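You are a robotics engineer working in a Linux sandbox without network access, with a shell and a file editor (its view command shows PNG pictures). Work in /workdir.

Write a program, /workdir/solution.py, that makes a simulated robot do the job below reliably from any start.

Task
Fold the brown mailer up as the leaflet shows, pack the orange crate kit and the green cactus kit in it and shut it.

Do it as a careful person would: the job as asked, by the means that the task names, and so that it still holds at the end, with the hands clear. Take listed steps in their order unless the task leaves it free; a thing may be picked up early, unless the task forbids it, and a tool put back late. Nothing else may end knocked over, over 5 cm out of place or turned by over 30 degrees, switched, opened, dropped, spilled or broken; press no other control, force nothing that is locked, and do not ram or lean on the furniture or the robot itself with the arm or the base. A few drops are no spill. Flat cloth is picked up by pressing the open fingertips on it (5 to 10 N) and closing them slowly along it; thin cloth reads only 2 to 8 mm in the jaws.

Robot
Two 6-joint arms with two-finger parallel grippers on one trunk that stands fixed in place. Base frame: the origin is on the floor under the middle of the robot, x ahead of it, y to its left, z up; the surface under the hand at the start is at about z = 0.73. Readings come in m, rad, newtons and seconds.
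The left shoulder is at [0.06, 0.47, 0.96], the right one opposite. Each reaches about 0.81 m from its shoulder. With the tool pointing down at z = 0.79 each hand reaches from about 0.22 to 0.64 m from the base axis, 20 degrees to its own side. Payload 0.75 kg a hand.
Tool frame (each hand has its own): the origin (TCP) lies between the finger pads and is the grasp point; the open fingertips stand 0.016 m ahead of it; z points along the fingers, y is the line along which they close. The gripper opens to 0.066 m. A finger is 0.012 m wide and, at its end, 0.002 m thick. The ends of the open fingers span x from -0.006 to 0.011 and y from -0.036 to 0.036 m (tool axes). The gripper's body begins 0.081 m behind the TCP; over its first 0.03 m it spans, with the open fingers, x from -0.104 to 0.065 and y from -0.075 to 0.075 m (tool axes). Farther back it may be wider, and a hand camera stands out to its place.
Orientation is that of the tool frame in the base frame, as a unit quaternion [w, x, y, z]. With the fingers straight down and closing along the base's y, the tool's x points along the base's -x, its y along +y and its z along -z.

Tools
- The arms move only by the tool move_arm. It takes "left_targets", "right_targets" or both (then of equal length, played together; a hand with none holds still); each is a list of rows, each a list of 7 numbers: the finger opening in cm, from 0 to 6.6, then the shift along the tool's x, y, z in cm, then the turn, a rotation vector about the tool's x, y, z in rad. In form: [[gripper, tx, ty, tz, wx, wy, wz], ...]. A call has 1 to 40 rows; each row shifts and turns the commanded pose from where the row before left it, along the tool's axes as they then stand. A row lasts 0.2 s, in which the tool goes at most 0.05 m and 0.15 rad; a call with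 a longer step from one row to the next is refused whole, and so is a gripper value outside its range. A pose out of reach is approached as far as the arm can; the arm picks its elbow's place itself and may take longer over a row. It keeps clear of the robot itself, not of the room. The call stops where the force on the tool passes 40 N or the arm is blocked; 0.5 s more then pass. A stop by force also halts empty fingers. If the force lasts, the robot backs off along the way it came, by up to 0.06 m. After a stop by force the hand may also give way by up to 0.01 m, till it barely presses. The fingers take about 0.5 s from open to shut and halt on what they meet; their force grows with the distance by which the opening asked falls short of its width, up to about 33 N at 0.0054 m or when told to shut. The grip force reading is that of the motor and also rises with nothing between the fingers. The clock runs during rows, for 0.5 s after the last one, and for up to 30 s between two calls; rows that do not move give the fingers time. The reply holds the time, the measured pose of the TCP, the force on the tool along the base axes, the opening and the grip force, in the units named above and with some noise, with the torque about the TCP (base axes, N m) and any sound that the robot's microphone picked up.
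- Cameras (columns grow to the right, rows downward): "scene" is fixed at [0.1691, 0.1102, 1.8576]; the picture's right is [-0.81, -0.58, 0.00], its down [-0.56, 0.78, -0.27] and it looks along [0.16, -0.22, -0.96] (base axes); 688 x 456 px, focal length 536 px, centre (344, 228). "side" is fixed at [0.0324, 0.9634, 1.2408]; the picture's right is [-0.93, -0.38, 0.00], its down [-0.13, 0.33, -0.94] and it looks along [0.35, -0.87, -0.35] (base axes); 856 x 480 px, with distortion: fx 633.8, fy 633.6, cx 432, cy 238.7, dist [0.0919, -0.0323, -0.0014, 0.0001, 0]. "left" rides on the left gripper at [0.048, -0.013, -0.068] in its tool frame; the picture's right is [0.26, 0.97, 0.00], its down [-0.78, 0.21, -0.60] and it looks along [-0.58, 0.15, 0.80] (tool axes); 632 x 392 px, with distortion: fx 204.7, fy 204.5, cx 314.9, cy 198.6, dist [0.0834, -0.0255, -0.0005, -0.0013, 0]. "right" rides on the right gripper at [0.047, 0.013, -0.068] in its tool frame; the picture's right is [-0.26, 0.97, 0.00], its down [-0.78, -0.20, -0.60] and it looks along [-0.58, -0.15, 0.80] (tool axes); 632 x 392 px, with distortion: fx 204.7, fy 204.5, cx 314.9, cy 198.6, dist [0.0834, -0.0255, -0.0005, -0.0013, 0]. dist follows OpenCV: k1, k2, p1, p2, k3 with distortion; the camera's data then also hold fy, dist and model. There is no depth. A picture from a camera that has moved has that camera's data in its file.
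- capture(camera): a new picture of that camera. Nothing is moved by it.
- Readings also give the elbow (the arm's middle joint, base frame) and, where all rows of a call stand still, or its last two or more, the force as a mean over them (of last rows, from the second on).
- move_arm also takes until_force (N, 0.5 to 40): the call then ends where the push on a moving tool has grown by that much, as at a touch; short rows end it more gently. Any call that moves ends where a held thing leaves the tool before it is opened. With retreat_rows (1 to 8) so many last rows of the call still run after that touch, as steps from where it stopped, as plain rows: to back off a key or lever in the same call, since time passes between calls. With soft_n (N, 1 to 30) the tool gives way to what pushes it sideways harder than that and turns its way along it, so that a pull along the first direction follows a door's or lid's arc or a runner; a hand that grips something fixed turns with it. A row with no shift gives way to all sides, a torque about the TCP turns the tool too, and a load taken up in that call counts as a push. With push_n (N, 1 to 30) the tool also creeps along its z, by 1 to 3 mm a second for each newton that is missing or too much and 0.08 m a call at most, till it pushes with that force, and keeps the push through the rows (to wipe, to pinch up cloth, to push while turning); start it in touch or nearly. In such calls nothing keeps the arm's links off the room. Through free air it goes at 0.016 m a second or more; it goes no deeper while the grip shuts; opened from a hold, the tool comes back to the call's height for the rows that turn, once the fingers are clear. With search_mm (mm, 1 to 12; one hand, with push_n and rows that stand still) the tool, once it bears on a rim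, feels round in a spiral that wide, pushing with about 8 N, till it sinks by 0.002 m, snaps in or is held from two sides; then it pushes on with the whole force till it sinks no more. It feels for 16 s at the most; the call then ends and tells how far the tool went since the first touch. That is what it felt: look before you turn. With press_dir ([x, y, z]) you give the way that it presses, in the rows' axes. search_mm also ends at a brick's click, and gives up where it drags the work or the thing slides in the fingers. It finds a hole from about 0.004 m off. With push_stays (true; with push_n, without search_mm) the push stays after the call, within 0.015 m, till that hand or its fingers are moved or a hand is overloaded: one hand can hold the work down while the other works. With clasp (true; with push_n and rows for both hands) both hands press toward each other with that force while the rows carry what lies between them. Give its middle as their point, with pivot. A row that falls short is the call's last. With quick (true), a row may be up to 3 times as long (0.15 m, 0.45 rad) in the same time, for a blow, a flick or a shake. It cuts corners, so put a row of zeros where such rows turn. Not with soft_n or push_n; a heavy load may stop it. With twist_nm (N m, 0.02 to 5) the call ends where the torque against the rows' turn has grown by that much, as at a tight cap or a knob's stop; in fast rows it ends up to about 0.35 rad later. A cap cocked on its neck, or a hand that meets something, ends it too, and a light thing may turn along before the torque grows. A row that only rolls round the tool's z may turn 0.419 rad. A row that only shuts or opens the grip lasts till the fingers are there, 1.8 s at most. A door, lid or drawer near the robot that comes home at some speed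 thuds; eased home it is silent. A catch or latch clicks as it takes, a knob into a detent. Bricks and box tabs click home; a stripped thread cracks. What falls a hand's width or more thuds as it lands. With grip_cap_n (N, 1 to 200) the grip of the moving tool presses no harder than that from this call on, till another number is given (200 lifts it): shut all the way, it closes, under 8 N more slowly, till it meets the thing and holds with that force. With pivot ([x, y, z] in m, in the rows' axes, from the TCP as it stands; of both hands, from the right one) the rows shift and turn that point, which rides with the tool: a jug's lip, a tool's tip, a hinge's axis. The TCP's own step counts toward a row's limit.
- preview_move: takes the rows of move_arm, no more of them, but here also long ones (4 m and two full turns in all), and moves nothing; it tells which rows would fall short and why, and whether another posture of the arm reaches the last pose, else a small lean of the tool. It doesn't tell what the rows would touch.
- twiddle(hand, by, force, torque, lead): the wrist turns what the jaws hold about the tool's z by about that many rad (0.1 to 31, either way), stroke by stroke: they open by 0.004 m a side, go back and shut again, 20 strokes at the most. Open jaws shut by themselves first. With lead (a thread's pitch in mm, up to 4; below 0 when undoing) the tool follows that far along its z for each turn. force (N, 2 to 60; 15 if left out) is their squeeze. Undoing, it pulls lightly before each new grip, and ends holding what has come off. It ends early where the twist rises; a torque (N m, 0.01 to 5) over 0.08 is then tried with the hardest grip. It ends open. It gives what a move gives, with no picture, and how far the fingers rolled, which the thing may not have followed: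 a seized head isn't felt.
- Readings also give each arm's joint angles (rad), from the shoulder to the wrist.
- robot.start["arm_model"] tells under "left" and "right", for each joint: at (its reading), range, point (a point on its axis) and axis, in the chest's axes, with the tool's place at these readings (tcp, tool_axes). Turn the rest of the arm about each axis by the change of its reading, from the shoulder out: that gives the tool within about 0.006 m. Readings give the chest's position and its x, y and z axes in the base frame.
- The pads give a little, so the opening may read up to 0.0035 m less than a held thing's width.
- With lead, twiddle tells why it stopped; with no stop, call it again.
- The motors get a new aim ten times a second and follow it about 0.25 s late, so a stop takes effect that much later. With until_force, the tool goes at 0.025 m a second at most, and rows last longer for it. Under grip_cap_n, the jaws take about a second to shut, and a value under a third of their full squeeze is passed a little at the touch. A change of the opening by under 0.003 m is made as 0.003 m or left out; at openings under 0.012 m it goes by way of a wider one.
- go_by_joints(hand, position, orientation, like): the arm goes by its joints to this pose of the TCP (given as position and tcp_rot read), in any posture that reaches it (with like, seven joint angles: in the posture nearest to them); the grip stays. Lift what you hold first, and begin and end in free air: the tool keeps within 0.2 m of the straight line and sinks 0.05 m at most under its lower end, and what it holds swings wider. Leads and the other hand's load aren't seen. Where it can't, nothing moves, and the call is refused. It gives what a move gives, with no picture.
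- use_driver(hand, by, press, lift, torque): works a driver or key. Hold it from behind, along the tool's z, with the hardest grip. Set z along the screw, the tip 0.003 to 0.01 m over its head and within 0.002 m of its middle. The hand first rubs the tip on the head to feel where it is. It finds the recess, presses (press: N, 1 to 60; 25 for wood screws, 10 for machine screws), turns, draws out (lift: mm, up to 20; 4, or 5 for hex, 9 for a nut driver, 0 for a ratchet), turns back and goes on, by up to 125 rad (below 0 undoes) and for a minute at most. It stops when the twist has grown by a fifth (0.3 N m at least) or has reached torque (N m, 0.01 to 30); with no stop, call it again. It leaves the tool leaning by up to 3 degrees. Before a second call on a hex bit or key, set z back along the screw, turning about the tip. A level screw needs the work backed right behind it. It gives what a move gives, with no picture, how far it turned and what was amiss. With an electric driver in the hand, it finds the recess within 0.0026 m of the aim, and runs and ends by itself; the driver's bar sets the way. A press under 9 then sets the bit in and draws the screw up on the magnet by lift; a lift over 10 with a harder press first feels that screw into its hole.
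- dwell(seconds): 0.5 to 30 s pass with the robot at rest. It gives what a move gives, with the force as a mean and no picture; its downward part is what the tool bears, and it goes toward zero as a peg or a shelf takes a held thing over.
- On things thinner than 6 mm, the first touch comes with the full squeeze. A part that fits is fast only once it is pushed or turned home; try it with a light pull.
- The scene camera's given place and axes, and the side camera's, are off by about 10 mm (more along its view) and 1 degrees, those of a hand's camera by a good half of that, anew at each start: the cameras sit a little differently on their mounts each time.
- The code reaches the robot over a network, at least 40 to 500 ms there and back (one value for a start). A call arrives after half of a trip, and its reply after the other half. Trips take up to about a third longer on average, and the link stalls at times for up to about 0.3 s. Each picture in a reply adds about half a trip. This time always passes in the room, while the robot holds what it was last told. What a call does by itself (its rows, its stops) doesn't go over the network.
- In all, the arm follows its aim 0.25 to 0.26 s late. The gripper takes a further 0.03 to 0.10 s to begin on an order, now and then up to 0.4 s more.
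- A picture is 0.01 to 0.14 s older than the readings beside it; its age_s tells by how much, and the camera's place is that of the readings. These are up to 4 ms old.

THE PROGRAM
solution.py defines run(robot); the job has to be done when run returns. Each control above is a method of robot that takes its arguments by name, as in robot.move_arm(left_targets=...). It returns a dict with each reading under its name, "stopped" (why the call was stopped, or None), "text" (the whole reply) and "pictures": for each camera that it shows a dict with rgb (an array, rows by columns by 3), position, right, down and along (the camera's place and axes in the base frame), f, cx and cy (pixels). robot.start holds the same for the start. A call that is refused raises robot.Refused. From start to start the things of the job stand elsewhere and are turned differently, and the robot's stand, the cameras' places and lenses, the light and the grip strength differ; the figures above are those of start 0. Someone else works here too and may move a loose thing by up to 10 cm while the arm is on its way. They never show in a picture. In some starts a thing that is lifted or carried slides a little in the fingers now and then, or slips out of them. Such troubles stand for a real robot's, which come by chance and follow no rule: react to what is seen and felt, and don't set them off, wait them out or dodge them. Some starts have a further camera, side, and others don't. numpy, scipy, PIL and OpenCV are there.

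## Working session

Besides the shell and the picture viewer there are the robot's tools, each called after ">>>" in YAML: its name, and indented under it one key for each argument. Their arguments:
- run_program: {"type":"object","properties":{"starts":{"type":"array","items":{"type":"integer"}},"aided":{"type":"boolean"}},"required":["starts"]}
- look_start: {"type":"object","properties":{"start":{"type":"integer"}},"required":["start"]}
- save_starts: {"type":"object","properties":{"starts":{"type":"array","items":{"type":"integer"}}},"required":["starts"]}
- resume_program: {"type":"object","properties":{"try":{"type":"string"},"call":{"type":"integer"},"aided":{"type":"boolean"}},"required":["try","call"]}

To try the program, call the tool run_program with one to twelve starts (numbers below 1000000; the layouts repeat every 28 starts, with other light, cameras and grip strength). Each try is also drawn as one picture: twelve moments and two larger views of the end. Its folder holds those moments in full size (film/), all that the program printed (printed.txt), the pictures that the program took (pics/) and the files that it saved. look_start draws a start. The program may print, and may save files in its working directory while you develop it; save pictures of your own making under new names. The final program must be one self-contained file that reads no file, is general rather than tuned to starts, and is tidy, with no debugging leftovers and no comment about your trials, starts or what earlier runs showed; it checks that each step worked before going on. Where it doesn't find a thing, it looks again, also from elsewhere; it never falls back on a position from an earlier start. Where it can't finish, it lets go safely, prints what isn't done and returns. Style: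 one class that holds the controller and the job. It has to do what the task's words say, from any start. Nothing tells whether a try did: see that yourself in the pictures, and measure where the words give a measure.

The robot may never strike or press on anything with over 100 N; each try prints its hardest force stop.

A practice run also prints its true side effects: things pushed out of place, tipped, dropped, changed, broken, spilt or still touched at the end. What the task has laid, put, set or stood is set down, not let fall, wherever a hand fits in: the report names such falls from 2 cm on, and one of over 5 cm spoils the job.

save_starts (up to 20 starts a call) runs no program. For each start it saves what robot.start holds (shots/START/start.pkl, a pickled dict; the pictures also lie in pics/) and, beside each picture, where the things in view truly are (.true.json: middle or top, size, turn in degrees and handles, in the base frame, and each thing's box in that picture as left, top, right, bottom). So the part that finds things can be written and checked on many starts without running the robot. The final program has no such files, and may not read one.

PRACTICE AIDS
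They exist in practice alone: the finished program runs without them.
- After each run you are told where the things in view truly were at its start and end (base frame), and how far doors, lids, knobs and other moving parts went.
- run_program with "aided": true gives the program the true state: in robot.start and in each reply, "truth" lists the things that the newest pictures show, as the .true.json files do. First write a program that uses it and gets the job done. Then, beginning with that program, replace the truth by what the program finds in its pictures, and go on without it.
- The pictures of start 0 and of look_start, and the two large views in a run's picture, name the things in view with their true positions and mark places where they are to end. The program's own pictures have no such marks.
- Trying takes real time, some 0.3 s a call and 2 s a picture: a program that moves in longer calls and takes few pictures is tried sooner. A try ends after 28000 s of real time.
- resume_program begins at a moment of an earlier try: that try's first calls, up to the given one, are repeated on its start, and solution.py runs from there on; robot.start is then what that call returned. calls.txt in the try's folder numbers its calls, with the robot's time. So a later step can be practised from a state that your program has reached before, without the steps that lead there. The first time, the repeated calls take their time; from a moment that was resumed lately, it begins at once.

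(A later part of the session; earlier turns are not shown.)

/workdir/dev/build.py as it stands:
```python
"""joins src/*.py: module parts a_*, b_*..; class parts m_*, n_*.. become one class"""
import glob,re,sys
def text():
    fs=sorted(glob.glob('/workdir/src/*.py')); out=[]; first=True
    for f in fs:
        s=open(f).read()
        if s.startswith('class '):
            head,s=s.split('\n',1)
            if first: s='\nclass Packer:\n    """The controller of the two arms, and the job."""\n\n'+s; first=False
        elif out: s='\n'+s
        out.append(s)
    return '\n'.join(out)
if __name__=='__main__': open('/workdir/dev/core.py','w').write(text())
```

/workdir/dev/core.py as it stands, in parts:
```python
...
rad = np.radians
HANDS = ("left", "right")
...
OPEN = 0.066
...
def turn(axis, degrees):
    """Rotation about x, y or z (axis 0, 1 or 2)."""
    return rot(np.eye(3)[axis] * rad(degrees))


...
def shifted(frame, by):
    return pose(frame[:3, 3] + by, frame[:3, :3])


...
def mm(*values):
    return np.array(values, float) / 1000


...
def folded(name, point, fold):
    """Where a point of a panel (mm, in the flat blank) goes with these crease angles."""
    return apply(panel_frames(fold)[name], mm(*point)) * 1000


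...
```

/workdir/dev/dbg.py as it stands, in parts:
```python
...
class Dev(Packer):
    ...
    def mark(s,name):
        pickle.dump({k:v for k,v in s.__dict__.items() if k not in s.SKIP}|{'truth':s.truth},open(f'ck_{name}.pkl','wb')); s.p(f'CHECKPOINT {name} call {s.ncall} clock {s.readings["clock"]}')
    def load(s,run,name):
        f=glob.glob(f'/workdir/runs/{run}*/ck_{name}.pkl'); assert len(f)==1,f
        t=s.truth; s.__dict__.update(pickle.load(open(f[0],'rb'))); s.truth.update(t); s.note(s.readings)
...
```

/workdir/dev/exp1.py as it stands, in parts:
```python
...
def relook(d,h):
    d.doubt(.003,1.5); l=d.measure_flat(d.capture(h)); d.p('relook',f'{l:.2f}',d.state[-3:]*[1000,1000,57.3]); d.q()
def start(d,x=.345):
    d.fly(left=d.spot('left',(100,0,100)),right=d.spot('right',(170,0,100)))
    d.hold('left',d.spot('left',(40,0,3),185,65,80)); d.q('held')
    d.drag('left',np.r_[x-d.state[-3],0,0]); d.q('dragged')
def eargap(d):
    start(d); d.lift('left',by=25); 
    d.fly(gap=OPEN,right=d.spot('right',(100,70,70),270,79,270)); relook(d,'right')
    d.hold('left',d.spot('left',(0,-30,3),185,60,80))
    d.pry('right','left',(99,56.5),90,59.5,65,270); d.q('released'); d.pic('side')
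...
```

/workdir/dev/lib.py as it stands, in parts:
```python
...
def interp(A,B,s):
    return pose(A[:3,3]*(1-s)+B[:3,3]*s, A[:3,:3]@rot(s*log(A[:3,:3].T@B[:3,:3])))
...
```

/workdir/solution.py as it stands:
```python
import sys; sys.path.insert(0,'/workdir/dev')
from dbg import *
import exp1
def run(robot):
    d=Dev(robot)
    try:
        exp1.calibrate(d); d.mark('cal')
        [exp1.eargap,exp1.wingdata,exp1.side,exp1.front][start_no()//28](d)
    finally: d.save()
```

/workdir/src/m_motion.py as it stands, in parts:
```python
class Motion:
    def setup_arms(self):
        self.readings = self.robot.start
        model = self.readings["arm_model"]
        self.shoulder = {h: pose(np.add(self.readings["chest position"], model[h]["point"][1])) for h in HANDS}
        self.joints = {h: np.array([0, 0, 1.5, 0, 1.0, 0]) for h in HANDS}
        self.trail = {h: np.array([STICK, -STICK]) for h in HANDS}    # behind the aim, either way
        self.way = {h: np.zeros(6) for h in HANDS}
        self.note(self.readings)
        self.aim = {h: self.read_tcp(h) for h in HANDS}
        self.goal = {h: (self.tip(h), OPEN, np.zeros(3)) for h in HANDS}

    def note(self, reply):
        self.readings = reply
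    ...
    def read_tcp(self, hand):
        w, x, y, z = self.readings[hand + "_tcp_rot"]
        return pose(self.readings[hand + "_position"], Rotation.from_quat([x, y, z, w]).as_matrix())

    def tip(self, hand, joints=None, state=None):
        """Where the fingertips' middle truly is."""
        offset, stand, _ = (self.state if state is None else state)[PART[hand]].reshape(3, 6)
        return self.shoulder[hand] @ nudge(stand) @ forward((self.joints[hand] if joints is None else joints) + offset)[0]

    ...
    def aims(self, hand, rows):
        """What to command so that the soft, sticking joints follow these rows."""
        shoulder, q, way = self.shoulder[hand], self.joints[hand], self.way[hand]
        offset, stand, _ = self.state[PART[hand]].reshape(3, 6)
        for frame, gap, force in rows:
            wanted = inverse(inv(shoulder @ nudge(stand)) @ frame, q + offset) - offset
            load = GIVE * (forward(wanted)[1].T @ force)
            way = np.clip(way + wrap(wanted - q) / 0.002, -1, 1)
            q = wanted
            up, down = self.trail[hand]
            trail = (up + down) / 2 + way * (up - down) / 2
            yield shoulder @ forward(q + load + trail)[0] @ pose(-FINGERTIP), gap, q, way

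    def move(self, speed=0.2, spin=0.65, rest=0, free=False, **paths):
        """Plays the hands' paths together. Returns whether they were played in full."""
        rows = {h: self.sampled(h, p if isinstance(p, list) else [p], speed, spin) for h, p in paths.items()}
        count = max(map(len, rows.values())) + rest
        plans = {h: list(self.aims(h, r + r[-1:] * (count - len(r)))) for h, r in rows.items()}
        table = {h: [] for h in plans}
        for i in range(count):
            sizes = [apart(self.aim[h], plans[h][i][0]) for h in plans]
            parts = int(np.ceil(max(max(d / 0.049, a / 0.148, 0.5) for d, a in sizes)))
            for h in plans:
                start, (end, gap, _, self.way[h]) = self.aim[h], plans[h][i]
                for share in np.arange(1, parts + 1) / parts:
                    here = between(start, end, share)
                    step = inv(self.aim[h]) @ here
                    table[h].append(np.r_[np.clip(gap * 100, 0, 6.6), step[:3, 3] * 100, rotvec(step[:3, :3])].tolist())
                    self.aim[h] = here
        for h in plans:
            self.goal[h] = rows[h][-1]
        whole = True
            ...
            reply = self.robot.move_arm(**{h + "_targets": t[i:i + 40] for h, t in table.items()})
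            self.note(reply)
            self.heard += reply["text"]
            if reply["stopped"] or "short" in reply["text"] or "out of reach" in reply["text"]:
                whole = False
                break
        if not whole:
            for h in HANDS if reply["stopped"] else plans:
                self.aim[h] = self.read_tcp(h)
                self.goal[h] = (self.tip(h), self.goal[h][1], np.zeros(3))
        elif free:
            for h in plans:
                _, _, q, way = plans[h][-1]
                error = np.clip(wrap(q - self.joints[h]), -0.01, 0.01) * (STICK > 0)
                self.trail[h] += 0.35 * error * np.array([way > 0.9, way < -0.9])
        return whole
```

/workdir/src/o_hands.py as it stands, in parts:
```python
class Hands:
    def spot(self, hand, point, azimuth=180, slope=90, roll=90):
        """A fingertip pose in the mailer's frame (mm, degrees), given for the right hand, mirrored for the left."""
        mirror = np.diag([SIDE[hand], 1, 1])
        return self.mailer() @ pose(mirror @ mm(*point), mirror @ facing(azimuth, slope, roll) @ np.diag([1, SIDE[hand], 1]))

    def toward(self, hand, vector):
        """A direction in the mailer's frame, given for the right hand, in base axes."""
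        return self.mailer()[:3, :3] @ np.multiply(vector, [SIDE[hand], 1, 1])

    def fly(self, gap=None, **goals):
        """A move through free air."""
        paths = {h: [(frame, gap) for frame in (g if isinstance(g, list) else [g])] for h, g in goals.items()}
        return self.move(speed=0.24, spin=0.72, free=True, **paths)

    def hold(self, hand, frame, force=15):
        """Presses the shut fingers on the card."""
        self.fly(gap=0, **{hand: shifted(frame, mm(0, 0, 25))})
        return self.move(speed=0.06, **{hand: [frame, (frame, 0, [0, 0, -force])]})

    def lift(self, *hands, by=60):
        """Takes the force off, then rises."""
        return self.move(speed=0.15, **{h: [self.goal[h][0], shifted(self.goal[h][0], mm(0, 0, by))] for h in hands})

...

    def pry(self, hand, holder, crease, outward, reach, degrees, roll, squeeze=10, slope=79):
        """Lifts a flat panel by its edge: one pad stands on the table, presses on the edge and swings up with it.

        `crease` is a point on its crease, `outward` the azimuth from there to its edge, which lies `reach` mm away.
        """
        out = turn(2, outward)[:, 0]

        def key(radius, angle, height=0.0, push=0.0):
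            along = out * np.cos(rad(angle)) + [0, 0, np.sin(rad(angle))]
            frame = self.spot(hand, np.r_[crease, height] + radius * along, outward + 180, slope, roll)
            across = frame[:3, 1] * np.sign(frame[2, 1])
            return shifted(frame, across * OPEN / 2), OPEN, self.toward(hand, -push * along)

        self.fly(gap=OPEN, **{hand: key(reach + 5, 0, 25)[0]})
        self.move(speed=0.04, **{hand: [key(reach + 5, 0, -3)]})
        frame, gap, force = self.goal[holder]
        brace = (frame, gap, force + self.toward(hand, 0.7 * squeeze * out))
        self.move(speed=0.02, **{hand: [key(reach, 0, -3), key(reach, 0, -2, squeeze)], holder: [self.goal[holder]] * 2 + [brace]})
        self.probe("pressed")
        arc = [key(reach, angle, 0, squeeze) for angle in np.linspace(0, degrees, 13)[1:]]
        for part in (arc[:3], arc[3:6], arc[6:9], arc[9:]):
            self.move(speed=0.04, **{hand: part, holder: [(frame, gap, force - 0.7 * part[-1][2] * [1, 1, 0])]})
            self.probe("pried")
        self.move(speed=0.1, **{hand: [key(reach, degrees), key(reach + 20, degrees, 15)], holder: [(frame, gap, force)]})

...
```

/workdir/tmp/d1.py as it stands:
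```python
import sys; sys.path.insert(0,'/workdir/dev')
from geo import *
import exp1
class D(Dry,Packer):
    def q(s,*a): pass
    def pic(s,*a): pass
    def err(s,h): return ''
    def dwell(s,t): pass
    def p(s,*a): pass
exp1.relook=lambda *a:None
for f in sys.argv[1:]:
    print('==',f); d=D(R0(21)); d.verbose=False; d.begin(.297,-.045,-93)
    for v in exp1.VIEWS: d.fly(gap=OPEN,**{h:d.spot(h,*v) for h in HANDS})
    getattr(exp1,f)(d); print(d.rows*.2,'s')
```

>>> run_program:
  starts: [49,77,105]
  aided: true

```text
start 49: the program ran to its end; ended at 106 s after 57 calls; force stops 0; side effects: mailer lid is still touched; picture: runs/015_start49/film.png
truly, at the start (base frame, m): brown mailer middle [0.297, -0.045, 0.731], turned -93.0 degrees; orange crate kit middle [0.491, 0.193, 0.738], turned -96.0 degrees; brown mailer inside top [0.301, -0.046, 0.733], turned -93.0 degrees; green cactus kit middle [0.346, 0.296, 0.739], turned -103.0 degrees; pink-potted cactus middle [0.43, 0.365, 0.753], turned -81.0 degrees; blue-potted cactus middle [0.49, 0.365, 0.745], turned -63.0 degrees; yellow-potted cactus middle [0.49, 0.425, 0.747], turned -72.0 degrees; red-potted cactus middle [0.43, 0.425, 0.745], turned -90.0 degrees; white-potted cactus middle [0.55, 0.365, 0.749], turned -45.0 degrees; black-potted cactus middle [0.55, 0.425, 0.753], turned -54.0 degrees; bare slate base middle [0.487, 0.55, 0.738], turned -90.0 degrees; brown mailer front wall middle [0.209, -0.04, 0.731], turned to 0.0 degrees (shut 90.0, open 0.0); brown mailer right outer wall middle [0.29, -0.165, 0.731], turned to -0.0 degrees (shut 90.0, open 0.0); brown mailer back wall middle [0.385, -0.051, 0.731], turned to -0.0 degrees (shut 90.0, open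 0.0); brown mailer right front ear middle [0.204, -0.15, 0.731], turned to -0.0 degrees (shut 90.0, open 0.0); brown mailer right wall top middle [0.288, -0.2, 0.731], turned to 0.0 degrees (shut 90.0, open 0.0)
truly, at the end (base frame, m): brown mailer middle [0.337, -0.043, 0.732], turned -95.0 degrees; orange crate kit middle [0.491, 0.193, 0.738], turned -96.0 degrees; brown mailer inside top [0.341, -0.043, 0.733], turned -95.0 degrees; green cactus kit middle [0.346, 0.296, 0.739], turned -103.0 degrees; brown mailer right lid wing middle [0.505, -0.131, 0.754], turned to 100.0 degrees (shut 90.0, open 0.0); brown mailer left lid wing middle [0.52, 0.042, 0.732], turned to 0.3 degrees (shut 90.0, open 0.0); brown mailer lid middle [0.511, -0.058, 0.731], turned to 0.1 degrees (shut 90.0, open 0.0); brown mailer back wall middle [0.425, -0.05, 0.731], turned to -0.1 degrees (shut 90.0, open 0.0); brown mailer left back ear middle [0.433, 0.059, 0.732], turned to 0.2 degrees (shut 90.0, open 0.0); brown mailer right back ear middle [0.414, -0.16, 0.732], turned to 0.1 degrees (shut 90.0, open 0.0); brown mailer tuck flap middle [0.593, -0.065, 0.732], turned to 0.2 degrees (shut 90.0, open 0.0); brown mailer left outer wall middle [0.347, 0.077, 0.731], turned to 0.0 degrees (shut 90.0, open 0.0); brown mailer right outer wall middle [0.327, -0.163, 0.732], turned to 0.1 degrees (shut 90.0, open 0.0); brown mailer right wall top middle [0.324, -0.197, 0.732], turned to -0.1 degrees (shut 90.0, open 0.0); brown mailer left wall top middle [0.35, 0.111, 0.732], turned to 0.1 degrees (shut 90.0, open 0.0); brown mailer right inner wall middle [0.321, -0.231, 0.732], turned to -0.1 degrees (shut 90.0, open 0.0)
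truly, parts that move: brown mailer front wall turns from 90 (shut) to 0 (open) degrees: 0 at the start, 0 to 0.3 on the way, 0.3 at the end; brown mailer right outer wall turns from 90 (shut) to 0 (open) degrees: -0 at the start, -0 to 0.2 on the way, 0.1 at the end; brown mailer back wall turns from 90 (shut) to 0 (open) degrees: -0 at the start, -0.1 to -0 on the way, -0.1 at the end; brown mailer right front ear turns from 90 (shut) to 0 (open) degrees: -0 at the start, -0 to -0 on the way, 0 at the end; brown mailer right wall top turns from 90 (shut) to 0 (open) degrees: 0 at the start, -0.1 to 0 on the way, -0.1 at the end; brown mailer left outer wall turns from 90 (shut) to 0 (open) degrees: -0 at the start, -0 to 0.2 on the way, 0 at the end; brown mailer left wall top turns from 90 (shut) to 0 (open) degrees: 0 at the start, 0 to 0.1 on the way, 0.1 at the end; brown mailer right inner wall turns from 90 (shut) to 0 (open) degrees: 0 at the start, -0.1 to 0 on the way, -0.1 at the end

start 77: the program ran to its end; ended at 63 s after 50 calls; force stops 1, the hardest at 40 N; side effects: mailer is still touched; picture: runs/015_start77/film.png
truly, at the start (base frame, m): brown mailer middle [0.297, -0.045, 0.731], turned -93.0 degrees; orange crate kit middle [0.491, 0.193, 0.738], turned -96.0 degrees; brown mailer inside top [0.301, -0.046, 0.733], turned -93.0 degrees; green cactus kit middle [0.346, 0.296, 0.739], turned -103.0 degrees; brown mailer front wall middle [0.209, -0.04, 0.731], turned to 0.0 degrees (shut 90.0, open 0.0); brown mailer back wall middle [0.385, -0.051, 0.731], turned to -0.0 degrees (shut 90.0, open 0.0); brown mailer left outer wall middle [0.304, 0.074, 0.731], turned to -0.0 degrees (shut 90.0, open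 0.0); brown mailer right outer wall middle [0.29, -0.165, 0.731], turned to -0.0 degrees (shut 90.0, open 0.0); brown mailer left front ear middle [0.217, 0.07, 0.731], turned to -0.0 degrees (shut 90.0, open 0.0); brown mailer right front ear middle [0.204, -0.15, 0.731], turned to -0.0 degrees (shut 90.0, open 0.0); brown mailer left inner wall middle [0.308, 0.143, 0.731], turned to 0.0 degrees (shut 90.0, open 0.0); brown mailer left back ear middle [0.39, 0.059, 0.731], turned to 0.0 degrees (shut 90.0, open 0.0); brown mailer right back ear middle [0.377, -0.16, 0.731], turned to 0.0 degrees (shut 90.0, open 0.0); brown mailer left wall top middle [0.306, 0.109, 0.731], turned to 0.0 degrees (shut 90.0, open 0.0); brown mailer right wall top middle [0.288, -0.2, 0.731], turned to 0.0 degrees (shut 90.0, open 0.0); brown mailer lid middle [0.471, -0.056, 0.731], turned to -0.0 degrees (shut 90.0, open 0.0)
truly, at the end (base frame, m): brown mailer middle [0.341, -0.041, 0.731], turned -95.0 degrees; orange crate kit middle [0.491, 0.193, 0.738], turned -96.0 degrees; brown mailer inside top [0.345, -0.041, 0.733], turned -95.0 degrees; green cactus kit middle [0.346, 0.296, 0.739], turned -103.0 degrees; brown mailer right inner wall middle [0.325, -0.229, 0.732], turned to -0.4 degrees (shut 90.0, open 0.0); brown mailer right wall top middle [0.328, -0.195, 0.732], turned to -0.3 degrees (shut 90.0, open 0.0); brown mailer back wall middle [0.429, -0.049, 0.731], turned to 0.0 degrees (shut 90.0, open 0.0); brown mailer front wall middle [0.254, -0.033, 0.732], turned to 0.3 degrees (shut 90.0, open 0.0); brown mailer right outer wall middle [0.331, -0.16, 0.732], turned to 0.4 degrees (shut 90.0, open 0.0); brown mailer left outer wall middle [0.351, 0.079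, 0.732], turned to 0.1 degrees (shut 90.0, open 0.0); brown mailer right back ear middle [0.418, -0.158, 0.732], turned to 0.2 degrees (shut 90.0, open 0.0); brown mailer left back ear middle [0.437, 0.061, 0.732], turned to 0.5 degrees (shut 90.0, open 0.0); brown mailer right front ear middle [0.245, -0.143, 0.732], turned to 0.5 degrees (shut 90.0, open 0.0); brown mailer left front ear middle [0.264, 0.076, 0.732], turned to 0.0 degrees (shut 90.0, open 0.0); brown mailer left wall top middle [0.354, 0.113, 0.732], turned to 0.1 degrees (shut 90.0, open 0.0); brown mailer lid middle [0.515, -0.056, 0.732], turned to -0.0 degrees (shut 90.0, open 0.0)
truly, parts that move: brown mailer front wall turns from 90 (shut) to 0 (open) degrees: 0 at the start, 0 to 0.3 on the way, 0.3 at the end; brown mailer back wall turns from 90 (shut) to 0 (open) degrees: -0 at the start, -0 to -0 on the way, 0 at the end; brown mailer left outer wall turns from 90 (shut) to 0 (open) degrees: -0 at the start, -0 to 0.3 on the way, 0.1 at the end; brown mailer right outer wall turns from 90 (shut) to 0 (open) degrees: -0 at the start, -0 to 0.4 on the way, 0.4 at the end; brown mailer left front ear turns from 90 (shut) to 0 (open) degrees: -0 at the start, -0 to -0 on the way, 0 at the end; brown mailer right front ear turns from 90 (shut) to 0 (open) degrees: -0 at the start, -0 to 0.5 on the way, 0.5 at the end; brown mailer left inner wall turns from 90 (shut) to 0 (open) degrees: 0 at the start, 0 to 0 on the way, 0 at the end; brown mailer left back ear turns from 90 (shut) to 0 (open) degrees: 0 at the start, 0 to 0.5 on the way, 0.5 at the end

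start 105: the program ran to its end; ended at 95 s after 54 calls; force stops 0; side effects: mailer is still touched; picture: runs/015_start105/film.png
truly, at the start (base frame, m): brown mailer middle [0.297, -0.045, 0.731], turned -93.0 degrees; orange crate kit middle [0.491, 0.193, 0.738], turned -96.0 degrees; brown mailer inside top [0.301, -0.046, 0.733], turned -93.0 degrees; green cactus kit middle [0.346, 0.296, 0.739], turned -103.0 degrees; brown mailer back wall middle [0.385, -0.051, 0.731], turned to -0.0 degrees (shut 90.0, open 0.0); brown mailer right back ear middle [0.377, -0.16, 0.731], turned to 0.0 degrees (shut 90.0, open 0.0); brown mailer right outer wall middle [0.29, -0.165, 0.731], turned to -0.0 degrees (shut 90.0, open 0.0); brown mailer left inner wall middle [0.308, 0.143, 0.731], turned to 0.0 degrees (shut 90.0, open 0.0); brown mailer lid middle [0.471, -0.056, 0.731], turned to -0.0 degrees (shut 90.0, open 0.0); brown mailer left back ear middle [0.39, 0.059, 0.731], turned to 0.0 degrees (shut 90.0, open 0.0); pink-potted cactus middle [0.43, 0.365, 0.753], turned -81.0 degrees; brown mailer front wall middle [0.209, -0.04, 0.731], turned to 0.0 degrees (shut 90.0, open 0.0); brown mailer left outer wall middle [0.304, 0.074, 0.731], turned to -0.0 degrees (shut 90.0, open 0.0); brown mailer right wall top middle [0.288, -0.2, 0.731], turned to 0.0 degrees (shut 90.0, open 0.0); brown mailer right lid wing middle [0.465, -0.156, 0.731], turned to 0.0 degrees (shut 90.0, open 0.0); brown mailer left wall top middle [0.306, 0.109, 0.731], turned to 0.0 degrees (shut 90.0, open 0.0)
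truly, at the end (base frame, m): brown mailer middle [0.391, -0.049, 0.731], turned -90.0 degrees; orange crate kit middle [0.491, 0.193, 0.738], turned -96.0 degrees; brown mailer inside top [0.395, -0.049, 0.733], turned -90.0 degrees; green cactus kit middle [0.346, 0.296, 0.739], turned -103.0 degrees; brown mailer front wall middle [0.306, -0.049, 0.745], turned to 24.9 degrees (shut 90.0, open 0.0); brown mailer back wall middle [0.479, -0.049, 0.731], turned to 0.0 degrees (shut 90.0, open 0.0); brown mailer right front ear middle [0.307, -0.159, 0.744], turned to 0.5 degrees (shut 90.0, open 0.0); brown mailer left outer wall middle [0.392, 0.071, 0.731], turned to 0.0 degrees (shut 90.0, open 0.0); brown mailer left back ear middle [0.478, 0.061, 0.732], turned to 0.3 degrees (shut 90.0, open 0.0); brown mailer left wall top middle [0.392, 0.106, 0.732], turned to 0.1 degrees (shut 90.0, open 0.0); brown mailer left front ear middle [0.308, 0.061, 0.744], turned to 0.3 degrees (shut 90.0, open 0.0); brown mailer right outer wall middle [0.391, -0.169, 0.732], turned to 0.2 degrees (shut 90.0, open 0.0); brown mailer lid middle [0.566, -0.049, 0.732], turned to -0.0 degrees (shut 90.0, open 0.0); brown mailer left inner wall middle [0.392, 0.14, 0.732], turned to 0.0 degrees (shut 90.0, open 0.0); brown mailer left lid wing middle [0.566, 0.051, 0.732], turned to 0.2 degrees (shut 90.0, open 0.0); brown mailer right back ear middle [0.478, -0.159, 0.732], turned to 0.4 degrees (shut 90.0, open 0.0)
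truly, parts that move: brown mailer back wall turns from 90 (shut) to 0 (open) degrees: -0 at the start, -0 to 0.1 on the way, 0 at the end; brown mailer right back ear turns from 90 (shut) to 0 (open) degrees: 0 at the start, 0 to 0.5 on the way, 0.4 at the end; brown mailer right outer wall turns from 90 (shut) to 0 (open) degrees: -0 at the start, -0 to 0.5 on the way, 0.2 at the end; brown mailer left inner wall turns from 90 (shut) to 0 (open) degrees: 0 at the start, 0 to 0 on the way, 0 at the end; brown mailer lid turns from 90 (shut) to 0 (open) degrees: -0 at the start, -0.1 to -0 on the way, -0 at the end; brown mailer left back ear turns from 90 (shut) to 0 (open) degrees: 0 at the start, 0 to 0.3 on the way, 0.3 at the end; brown mailer front wall turns from 90 (shut) to 0 (open) degrees: 0 at the start, 0 to 54.4 on the way, 24.9 at the end; brown mailer left outer wall turns from 90 (shut) to 0 (open) degrees: -0 at the start, -0 to 0.2 on the way, 0 at the end
```

```bash
cd /workdir && for s in 49 77 105; do echo == $s; tail -n +6 runs/015_start$s/log.txt | cut -c1-200; done
```

```text
== 49
relook 0.73 [338.  -47.1 -94.7]
32 41s  | 0.339 -0.044 0.732 -95.0 0 
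37 50s pressed | 0.338 -0.044 0.732 -95.0 0 
      l e[3.1 3.1 2.5] r[ 1.  -0.4 -0.3] F[ 9.3  3.7 16.8] | r e[1.2 2.9 2.6] r[ 0.3 -0.2  0.4] F[ -8.6 -22.2   3.2]
38 51s pried | 0.337 -0.043 0.732 -95.0 0 rlw=10
      l e[2.7 3.1 2.4] r[ 0.8 -0.2 -0.2] F[ 3.6  8.7 24.5] | r e[-0.6  0.1 -9.6] r[-0.2 -0.2  0.7] F[  2.9 -15.2  -4.9]
39 52s pried | 0.337 -0.043 0.732 -95.0 0 rlw=28
      l e[2.5 2.9 2.4] r[ 1.  -0.1 -0.3] F[ 0.8  9.6 20.9] | r e[ -0.7  -4.1 -10.2] r[-0.6  0.3  0.2] F[ -1.1 -14.2  -0.7]
40 54s pried | 0.337 -0.043 0.732 -95.0 0 rlw=53
      l e[2.6 3.  2.4] r[ 1.  -0.1 -0.3] F[ 3.5  6.4 20.7] | r e[-0.5 -3.9 -4.5] r[-0.5  0.7  0.5] F[-12.1 -17.4  11.3]
41 55s pried | 0.337 -0.043 0.732 -95.0 0 rlw=78
      l e[2.6 3.  2.5] r[ 0.6  0.2 -0.1] F[ 5.3  0.4 20.8] | r e[ 0.1 -1.1 -1.3] r[-0.   0.5  0.2] F[-8.6 -9.3 14.3]
42 56s released | 0.337 -0.043 0.732 -95.0 0 rlw=38
45 62s right wing at 110 | 0.337 -0.043 0.732 -95.0 0 rlw=105
r e[ 0.3 -1.2 -0.8] r[ 0.3  0.4 -0.2] F[-10.4  -7.5   3.1]
46 64s back | 0.337 -0.043 0.732 -95.0 0 rlw=53
47 67s right wing at 110 | 0.337 -0.043 0.732 -95.0 0 rlw=106
r e[-0.2 -0.5 -0.8] r[ 0.5  0.4 -0.1] F[-9.5 -6.9  3.4]
48 78s held | 0.337 -0.043 0.732 -95.0 0 rlw=108
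49 80s back | 0.337 -0.043 0.732 -95.0 0 rlw=63
50 83s right wing at 140 | 0.337 -0.043 0.732 -95.0 0 rlw=134
r e[ 0.2 -1.5  0. ] r[ 0.6  0.3 -0.2] F[-10.   -7.1   3.1]
51 85s back | 0.337 -0.043 0.732 -95.0 0 rlw=70
52 88s right wing at 170 | 0.337 -0.043 0.732 -95.0 0 rlw=167
r e[0.2 1.  0.1] r[0.4 0.4 0.2] F[-9.8 -6.9  3.8]
53 90s back | 0.337 -0.043 0.732 -95.0 0 rlw=86
54 93s right wing at 170 | 0.337 -0.043 0.732 -95.0 0 rlw=166
r e[1.  0.4 0.6] r[ 0.4  0.5 -0. ] F[-9.8 -8.6  3.7]
55 103s held | 0.337 -0.043 0.732 -95.0 0 rlw=167
56 106s back | 0.337 -0.043 0.732 -95.0 0 rlw=100
== 77
relook 0.48 [338.4 -48.9 -95. ]
32 39s  | 0.342 -0.047 0.732 -95.0 0 
   STOPPED stopped in row 4 (left hand): the force on the tool passed its limit at 40 N (the readings are from after the 
37 46s pressed | 0.341 -0.041 0.731 -95.0 0 
      l e[0. 0. 0.] r[0. 0. 0.] F[ 2.6 -5.4  0.3] | r e[0. 0. 0.] r[0. 0. 0.] F[2.1 3.1 1.2]
38 48s pried | 0.341 -0.041 0.731 -95.0 0 
      l e[-1.  -0.5  0.3] r[-0.1 -0.4 -0.3] F[ 3.4  2.1 15.7] | r e[-6.7 17.5 -0.1] r[ 0.5 -0.6  2.2] F[-0.6 -0.9 -6.3]
39 49s pried | 0.341 -0.041 0.731 -95.0 0 
      l e[-1.  -0.4  0.3] r[-0.  -0.3 -0.5] F[-2.7  9.3 16. ] | r e[-9.  12.9 -1.6] r[ 0.1 -0.1  2. ] F[ 0.1 -1.2 -5.8]
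40 50s pried | 0.341 -0.041 0.731 -95.0 0 
      l e[-1.1 -0.3  0.4] r[ 0.  -0.1 -0.5] F[ 2.2 -0.5 16. ] | r e[-8.   3.8 -4.6] r[-0.5  0.4  1.2] F[ 0.4 -0.9 -5.9]
41 52s pried | 0.341 -0.041 0.731 -95.0 0 
      l e[-1.2 -0.1  0.4] r[ 0.1  0.1 -0.3] F[-3.   4.1 14.9] | r e[-9.2 -5.9 -9.3] r[-1.7  1.8  0.5] F[-4.7 -5.3  1.3]
42 53s released | 0.341 -0.041 0.731 -95.0 0 
45 58s over | 0.341 -0.041 0.731 -95.0 0 
r e[0.7 0.9 2.4] r[-0.1  0.5  0.1] F[ 2.4 -0.2 -5.4]
46 59s over | 0.341 -0.041 0.731 -95.0 0 
r e[ 1.5 -1.5 -0.5] r[-0.6  0.3 -0.2] F[-5.4 -3.9  2.8]
47 60s over | 0.341 -0.041 0.731 -95.0 0 
r e[ 0.1 -4.4 -2.1] r[-0.4  0.2 -0.3] F[-3.3 -4.   4.2]
49 63s back | 0.341 -0.041 0.731 -95.0 0 
== 105
relook 0.49 [377.2 -49.2 -96.8]
32 46s  | 0.38 -0.048 0.732 -97.0 0 
37 54s pressed | 0.384 -0.046 0.731 -94.0 0 
      l e[-3.8  2.6 -0.1] r[ 1.1  0.6 -0.9] F[ 7.9  4.8 16.8] | r e[ 5.6 -5.9  1.9] r[-0.5  0.5 -1.3] F[-18.8  -6.7   2.6]
38 55s pried | 0.39 -0.049 0.731 -90.0 0 fw=11
      l e[-4.5  2.1 -0.2] r[ 1.1  0.4 -0.8] F[13.  -3.4 11.6] | r e[ 10.9 -16.7 -10.2] r[-1.9  0.9 -2. ] F[-11.6   0.6  -8.4]
39 57s pried | 0.39 -0.049 0.731 -90.0 0 fw=28
      l e[-4.5  2.2 -0.3] r[ 0.9  0.7 -0.8] F[ 1.2  5.9 17.8] | r e[  5.9 -15.6 -11.4] r[-1.7  1.2 -2. ] F[-9.8 -1.5 -5.7]
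40 58s pried | 0.39 -0.049 0.731 -90.0 0 fw=42
      l e[-4.5  2.2 -0.2] r[ 0.9  0.7 -0.8] F[ 0.4  5.2 16.8] | r e[ -2.3 -12.8 -13.2] r[-2.   1.3 -1. ] F[-10.6  -2.9  -3.5]
41 59s pried | 0.39 -0.049 0.731 -90.0 0 fw=54
      l e[-4.4  2.2 -0.1] r[ 0.9  1.  -0.8] F[-6.2  8.  18.3] | r e[-12.3  -9.4 -11.5] r[-2.5  1.7 -0. ] F[-14.3 -13.8   7.3]
42 61s released | 0.391 -0.049 0.731 -90.0 0 fw=24
45 67s front at 120 | 0.391 -0.049 0.731 -90.0 0 fw=25
r e[-0.2 -1.6 -0.1] r[-0.3  0.4 -0.5] F[-5.5 -5.7  3. ]
46 70s back | 0.391 -0.049 0.731 -90.0 0 fw=12
47 73s front at 150 | 0.391 -0.049 0.731 -90.0 0 fw=25
r e[0.5 0.8 0.2] r[ 0.1 -0.2 -0.4] F[-5.1 -5.1  3.1]
48 76s back | 0.391 -0.049 0.731 -90.0 0 fw=25
49 78s front at 150 | 0.391 -0.049 0.731 -90.0 0 fw=25
r e[0.3 0.1 0.8] r[ 0.4 -0.3 -0.3] F[-5.6 -4.6  2.4]
50 87s held | 0.391 -0.049 0.731 -90.0 0 fw=25
51 90s back | 0.391 -0.049 0.731 -90.0 0 fw=25
52 92s front at 165 | 0.391 -0.049 0.731 -90.0 0 fw=25
r e[-0.9  0.3  1.2] r[ 0.1  0.2 -0.3] F[-6.3 -5.4  3.4]
53 95s back | 0.391 -0.049 0.731 -90.0 0 fw=25
```

```bash
cd /workdir && python3 - <<'EOF'
import pickle,numpy as np
np.set_printoptions(precision=1,suppress=True,linewidth=190)
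L,P=pickle.load(open('/workdir/runs/015_start77/log.pkl','rb'))
for r in L[18:25]: print(r['clock'],r['left_ft_force'],r['left_moment'],np.array(r['left_position'])*1000,np.array(r['left_joint angles'])*57.3,r['stopped'])
EOF
sed -n 33,40p runs/015_start77/calls.txt
```

```text
38.9 [4.9, -6.9, -6.3] [-0.12, -0.07, -0.03] [350.6   0.7 760. ] [52.9 45.6  0.  82.  24.7 38.3  8.7] None
40.5 [-6.5, 10.7, 2.5] [-0.12, 0.01, -0.08] [341.  -43.8 765.3] [58.2 50.8  0.  69.  13.2 45.1 37.1] None
42.2 [0.2, 0.1, 17.0] [-0.08, 0.03, 0.17] [343.1 -41.7 743.6] [57.8 53.2  0.  68.7 14.1 43.2 36.6] None
43.1 [-0.6, -1.0, 17.3] [-0.12, 0.0, 0.2] [343.1 -41.7 743.6] [57.8 53.2  0.  68.7 14.1 43.2 36.5] None
44.6 [0.2, -1.3, 15.8] [-0.01, 0.19, 0.11] [343.3 -41.7 743.5] [57.8 53.2  0.  68.7 14.2 43.2 36.4] None
46.3 [2.6, -5.4, 0.3] [0.11, 0.06, 0.07] [340.4 -45.  745.6] [58.3 53.   0.  68.9 13.9 42.7 36.9] stopped in row 4 (left hand): the force on the tool passed its limit at 40 N (the readings are from after the stop); the commanded pose is now the measured one
47.7 [3.4, 2.1, 15.7] [0.09, 0.21, 0.03] [340.3 -43.8 743.8] [58.2 52.9  0.  69.5 14.2 42.  36.1] None
33 40.5 s move_arm
34 42.2 s move_arm
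35 43.1 s move_arm
36 44.6 s move_arm
37 46.3 s move_arm
38 47.7 s move_arm
39 49.0 s move_arm
40 50.3 s move_arm
```

```bash
cd /workdir && python3 - <<'EOF'
s=open('src/m_motion.py').read()
s=s.replace("""        self.goal = {h: (self.tip(h), OPEN, np.zeros(3)) for h in HANDS}
""","""        self.goal = {h: (self.tip(h), OPEN, np.zeros(3)) for h in HANDS}
        self.planned = dict(self.joints)
""")
s=s.replace("self.shoulder[hand], self.joints[hand], self.way[hand]","self.shoulder[hand], self.planned[hand], self.way[hand]")
s=s.replace("start, (end, gap, _, self.way[h]) =","start, (end, gap, self.planned[h], self.way[h]) =")
s=s.replace("""                self.aim[h] = self.read_tcp(h)
""","""                self.aim[h], self.planned[h] = self.read_tcp(h), self.joints[h]
""")
open('src/m_motion.py','w').write(s)
s=open('src/o_hands.py').read()
i=s.index('    def pry(')
s=s[:i]+'''    def swinger(self, hand, crease, outward, roll, slope=79):
        """Makes key frames that put the outer pad's tip at a radius and angle about a crease on the table.

        `crease` is a point on it, and `outward` the azimuth from there to the panel's edge.
        """
        out = turn(2, outward)[:, 0]

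        def key(radius, angle, height=0.0, push=0.0, gap=OPEN):
            along = out * np.cos(rad(angle)) + [0, 0, np.sin(rad(angle))]
            frame = self.spot(hand, np.r_[crease, height] + radius * along, outward + 180, slope, roll)
            across = frame[:3, 1] * np.sign(frame[2, 1])
            return shifted(frame, across * gap / 2), gap, self.toward(hand, -push * along)
        return key

    def pry(self, hand, holder, key, reach, degrees, squeeze=9):
        """Lifts a flat panel by its edge: the pad stands on the table, presses on the edge and swings up with it."""
        self.fly(gap=OPEN, **{hand: key(reach + 6, 0, 25)[0]})
        self.move(speed=0.04, **{hand: [key(reach + 6, 0, -2.5), key(reach + 1, 0, -2.5)]})
        frame, gap, force = self.goal[holder]

        def braced(*keys):
            return {hand: list(keys), holder: [(frame, gap, force - 0.8 * k[2] * [1, 1, 0]) for k in keys]}

        self.move(**braced(*[key(reach, 0, -2, push) for push in np.linspace(0, squeeze, 4)[1:]]))
        self.probe("pressed")
        self.move(**braced(*[key(reach, angle, 0, squeeze) for angle in np.linspace(5, degrees, int(degrees / 6))]))
        self.probe("pried")
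        self.move(**braced(key(reach, degrees), key(reach + 10, degrees, 4), key(reach + 20, degrees, 8)))

    def probe(self, tag):
        pass
'''
s=s.replace("force=15","force=16")
open('src/o_hands.py','w').write(s)
s=open('dev/exp1.py').read()
s=s[:s.index('def eargap')]+'''def steps(d,keys,n,speed=.07,tag=''):
    for i in range(0,len(keys),n): d.move(speed=speed,right=keys[i:i+n]); d.q(tag+' '+d.err('right'))
def front(d):
    start(d,.385); d.lift('left',by=25)
    d.hold('left',d.spot('left',(20,38,3),195,60,85))
    d.fly(gap=OPEN,right=d.spot('right',(45,-80,70),90,79,-90)); relook(d,'right')
    key=d.swinger('right',(40,-56.5),270,-90)
    d.pry('right','left',key,63.5,85); d.q('released'); d.pic('side')
    d.move(speed=.1,right=[key(80,45),key(78,12,gap=.05),key(52,20,gap=.05)]); d.q('under')
    steps(d,[key(52,a,gap=.04) for a in range(30,171,10)],3); d.pic('side')
    d.move(speed=.1,right=[key(52,a,gap=.04) for a in range(160,59,-20)]); d.q('back'); d.pic('side')
def scoop(d,upto=150):
    T=[(0,(95,183),36,180),(10,(85,175),28,182),(20,(72,165),18,190),(35,(60,150),10,200),(60,(55,135),10,205),(90,(50,120),12,203),(120,(50,113),22,195),(150,(50,110),34,190)]
    keys=[d.spot('right',(150,183,4),180,36,0)]
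    for a in range(0,upto+1,10):
        x,y,el,az=[np.interp(a,[t[0] for t in T],v) for v in np.array([(*t[1],t[2],t[3]) for t in T]).T]
        p=folded('back',(x,y,-3),{'back':a}); p[2]=max(p[2],4); keys.append(d.spot('right',p,az,el,0))
    return keys
def back(d):
    start(d); d.lift('left',by=25)
    d.hold('left',d.spot('left',(40,165,3),140,52,50))
    d.fly(gap=OPEN,right=d.spot('right',(135,120,70),180,79,90)); relook(d,'right')
    d.pry('right','left',d.swinger('right',(76.5,183),0,90),55.5,80); d.q('released'); d.lift('left',by=30)
    keys=scoop(d)
    d.fly(gap=0,right=shifted(keys[0],mm(0,-10,50)),left=d.spot('left',(75,-42,33),190,38,0))
    d.hold('left',d.spot('left',(75,-42,3),190,38,0)); d.fly(right=keys[0]); d.mark('scoop')
    steps(d,keys[1:7],2); d.pic('side'); steps(d,keys[7:],2);d.pic('side')
    d.move(speed=.1,right=keys[::-1][1:10]); d.q('back'); d.pic('side')
def side(d):
    start(d); d.lift('left',by=25)
    d.hold('left',d.spot('left',(0,0,3),180,70,90))
    d.fly(gap=OPEN,right=d.spot('right',(190,-20,70),180,79,90)); relook(d,'right')
    key=d.swinger('right',(154.5,0),0,90)
    d.pry('right','left',key,65,75); d.q('released'); d.pic('side')
    d.move(speed=.1,right=[key(80,45),key(78,5),key(52,12)]); d.q('under')
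    steps(d,[key(52,a) for a in range(20,171,15)],2); d.pic('side')
    d.move(speed=.1,right=[key(52,a) for a in range(150,29,-20)]); d.q('back'); d.pic('side')
'''
open('dev/exp1.py','w').write(s)
EOF
python3 dev/build.py; sed -i 's/    def p(s,\*a): pass/    def p(s,*a): pass\n    def mark(s,*a): pass/' tmp/d1.py; python3 tmp/d1.py back side front; sed -i 's/\[exp1.eargap,exp1.wingdata,exp1.side,exp1.front\]/[0,exp1.back,exp1.side,exp1.front]/' solution.py
```

```text
== back
21 back:47>fly:560 rl 12 left SING q5=0.24..0.74 JUMP 0.52 
23 back:48>hold:565 l 5 l.cam/table=5 l.cam/li=2
24 back:48>fly:560 r 2 r.cam/table=2
25 back:49>steps:24 r 6 r.cam/table=2
26 back:49>steps:24 r 4 r.cam/table=2
53.400000000000006 s
== side
24 side:58>steps:24 r 2 HANDS 9 
25 side:58>steps:24 r 2 HANDS 1 
26 side:58>steps:24 r 1 HANDS 2 
27 side:59 r 7 HANDS 2 
42.2 s
== front
16 front:30>pry:597 r 5 r.rail/plate=13
20 front:31 r 9 r.rail/plate=2
24 front:32>steps:24 r 3 HANDS 9 
25 front:32>steps:24 r 3 HANDS 3 
26 front:33 r 6 HANDS 3 
44.800000000000004 s
```

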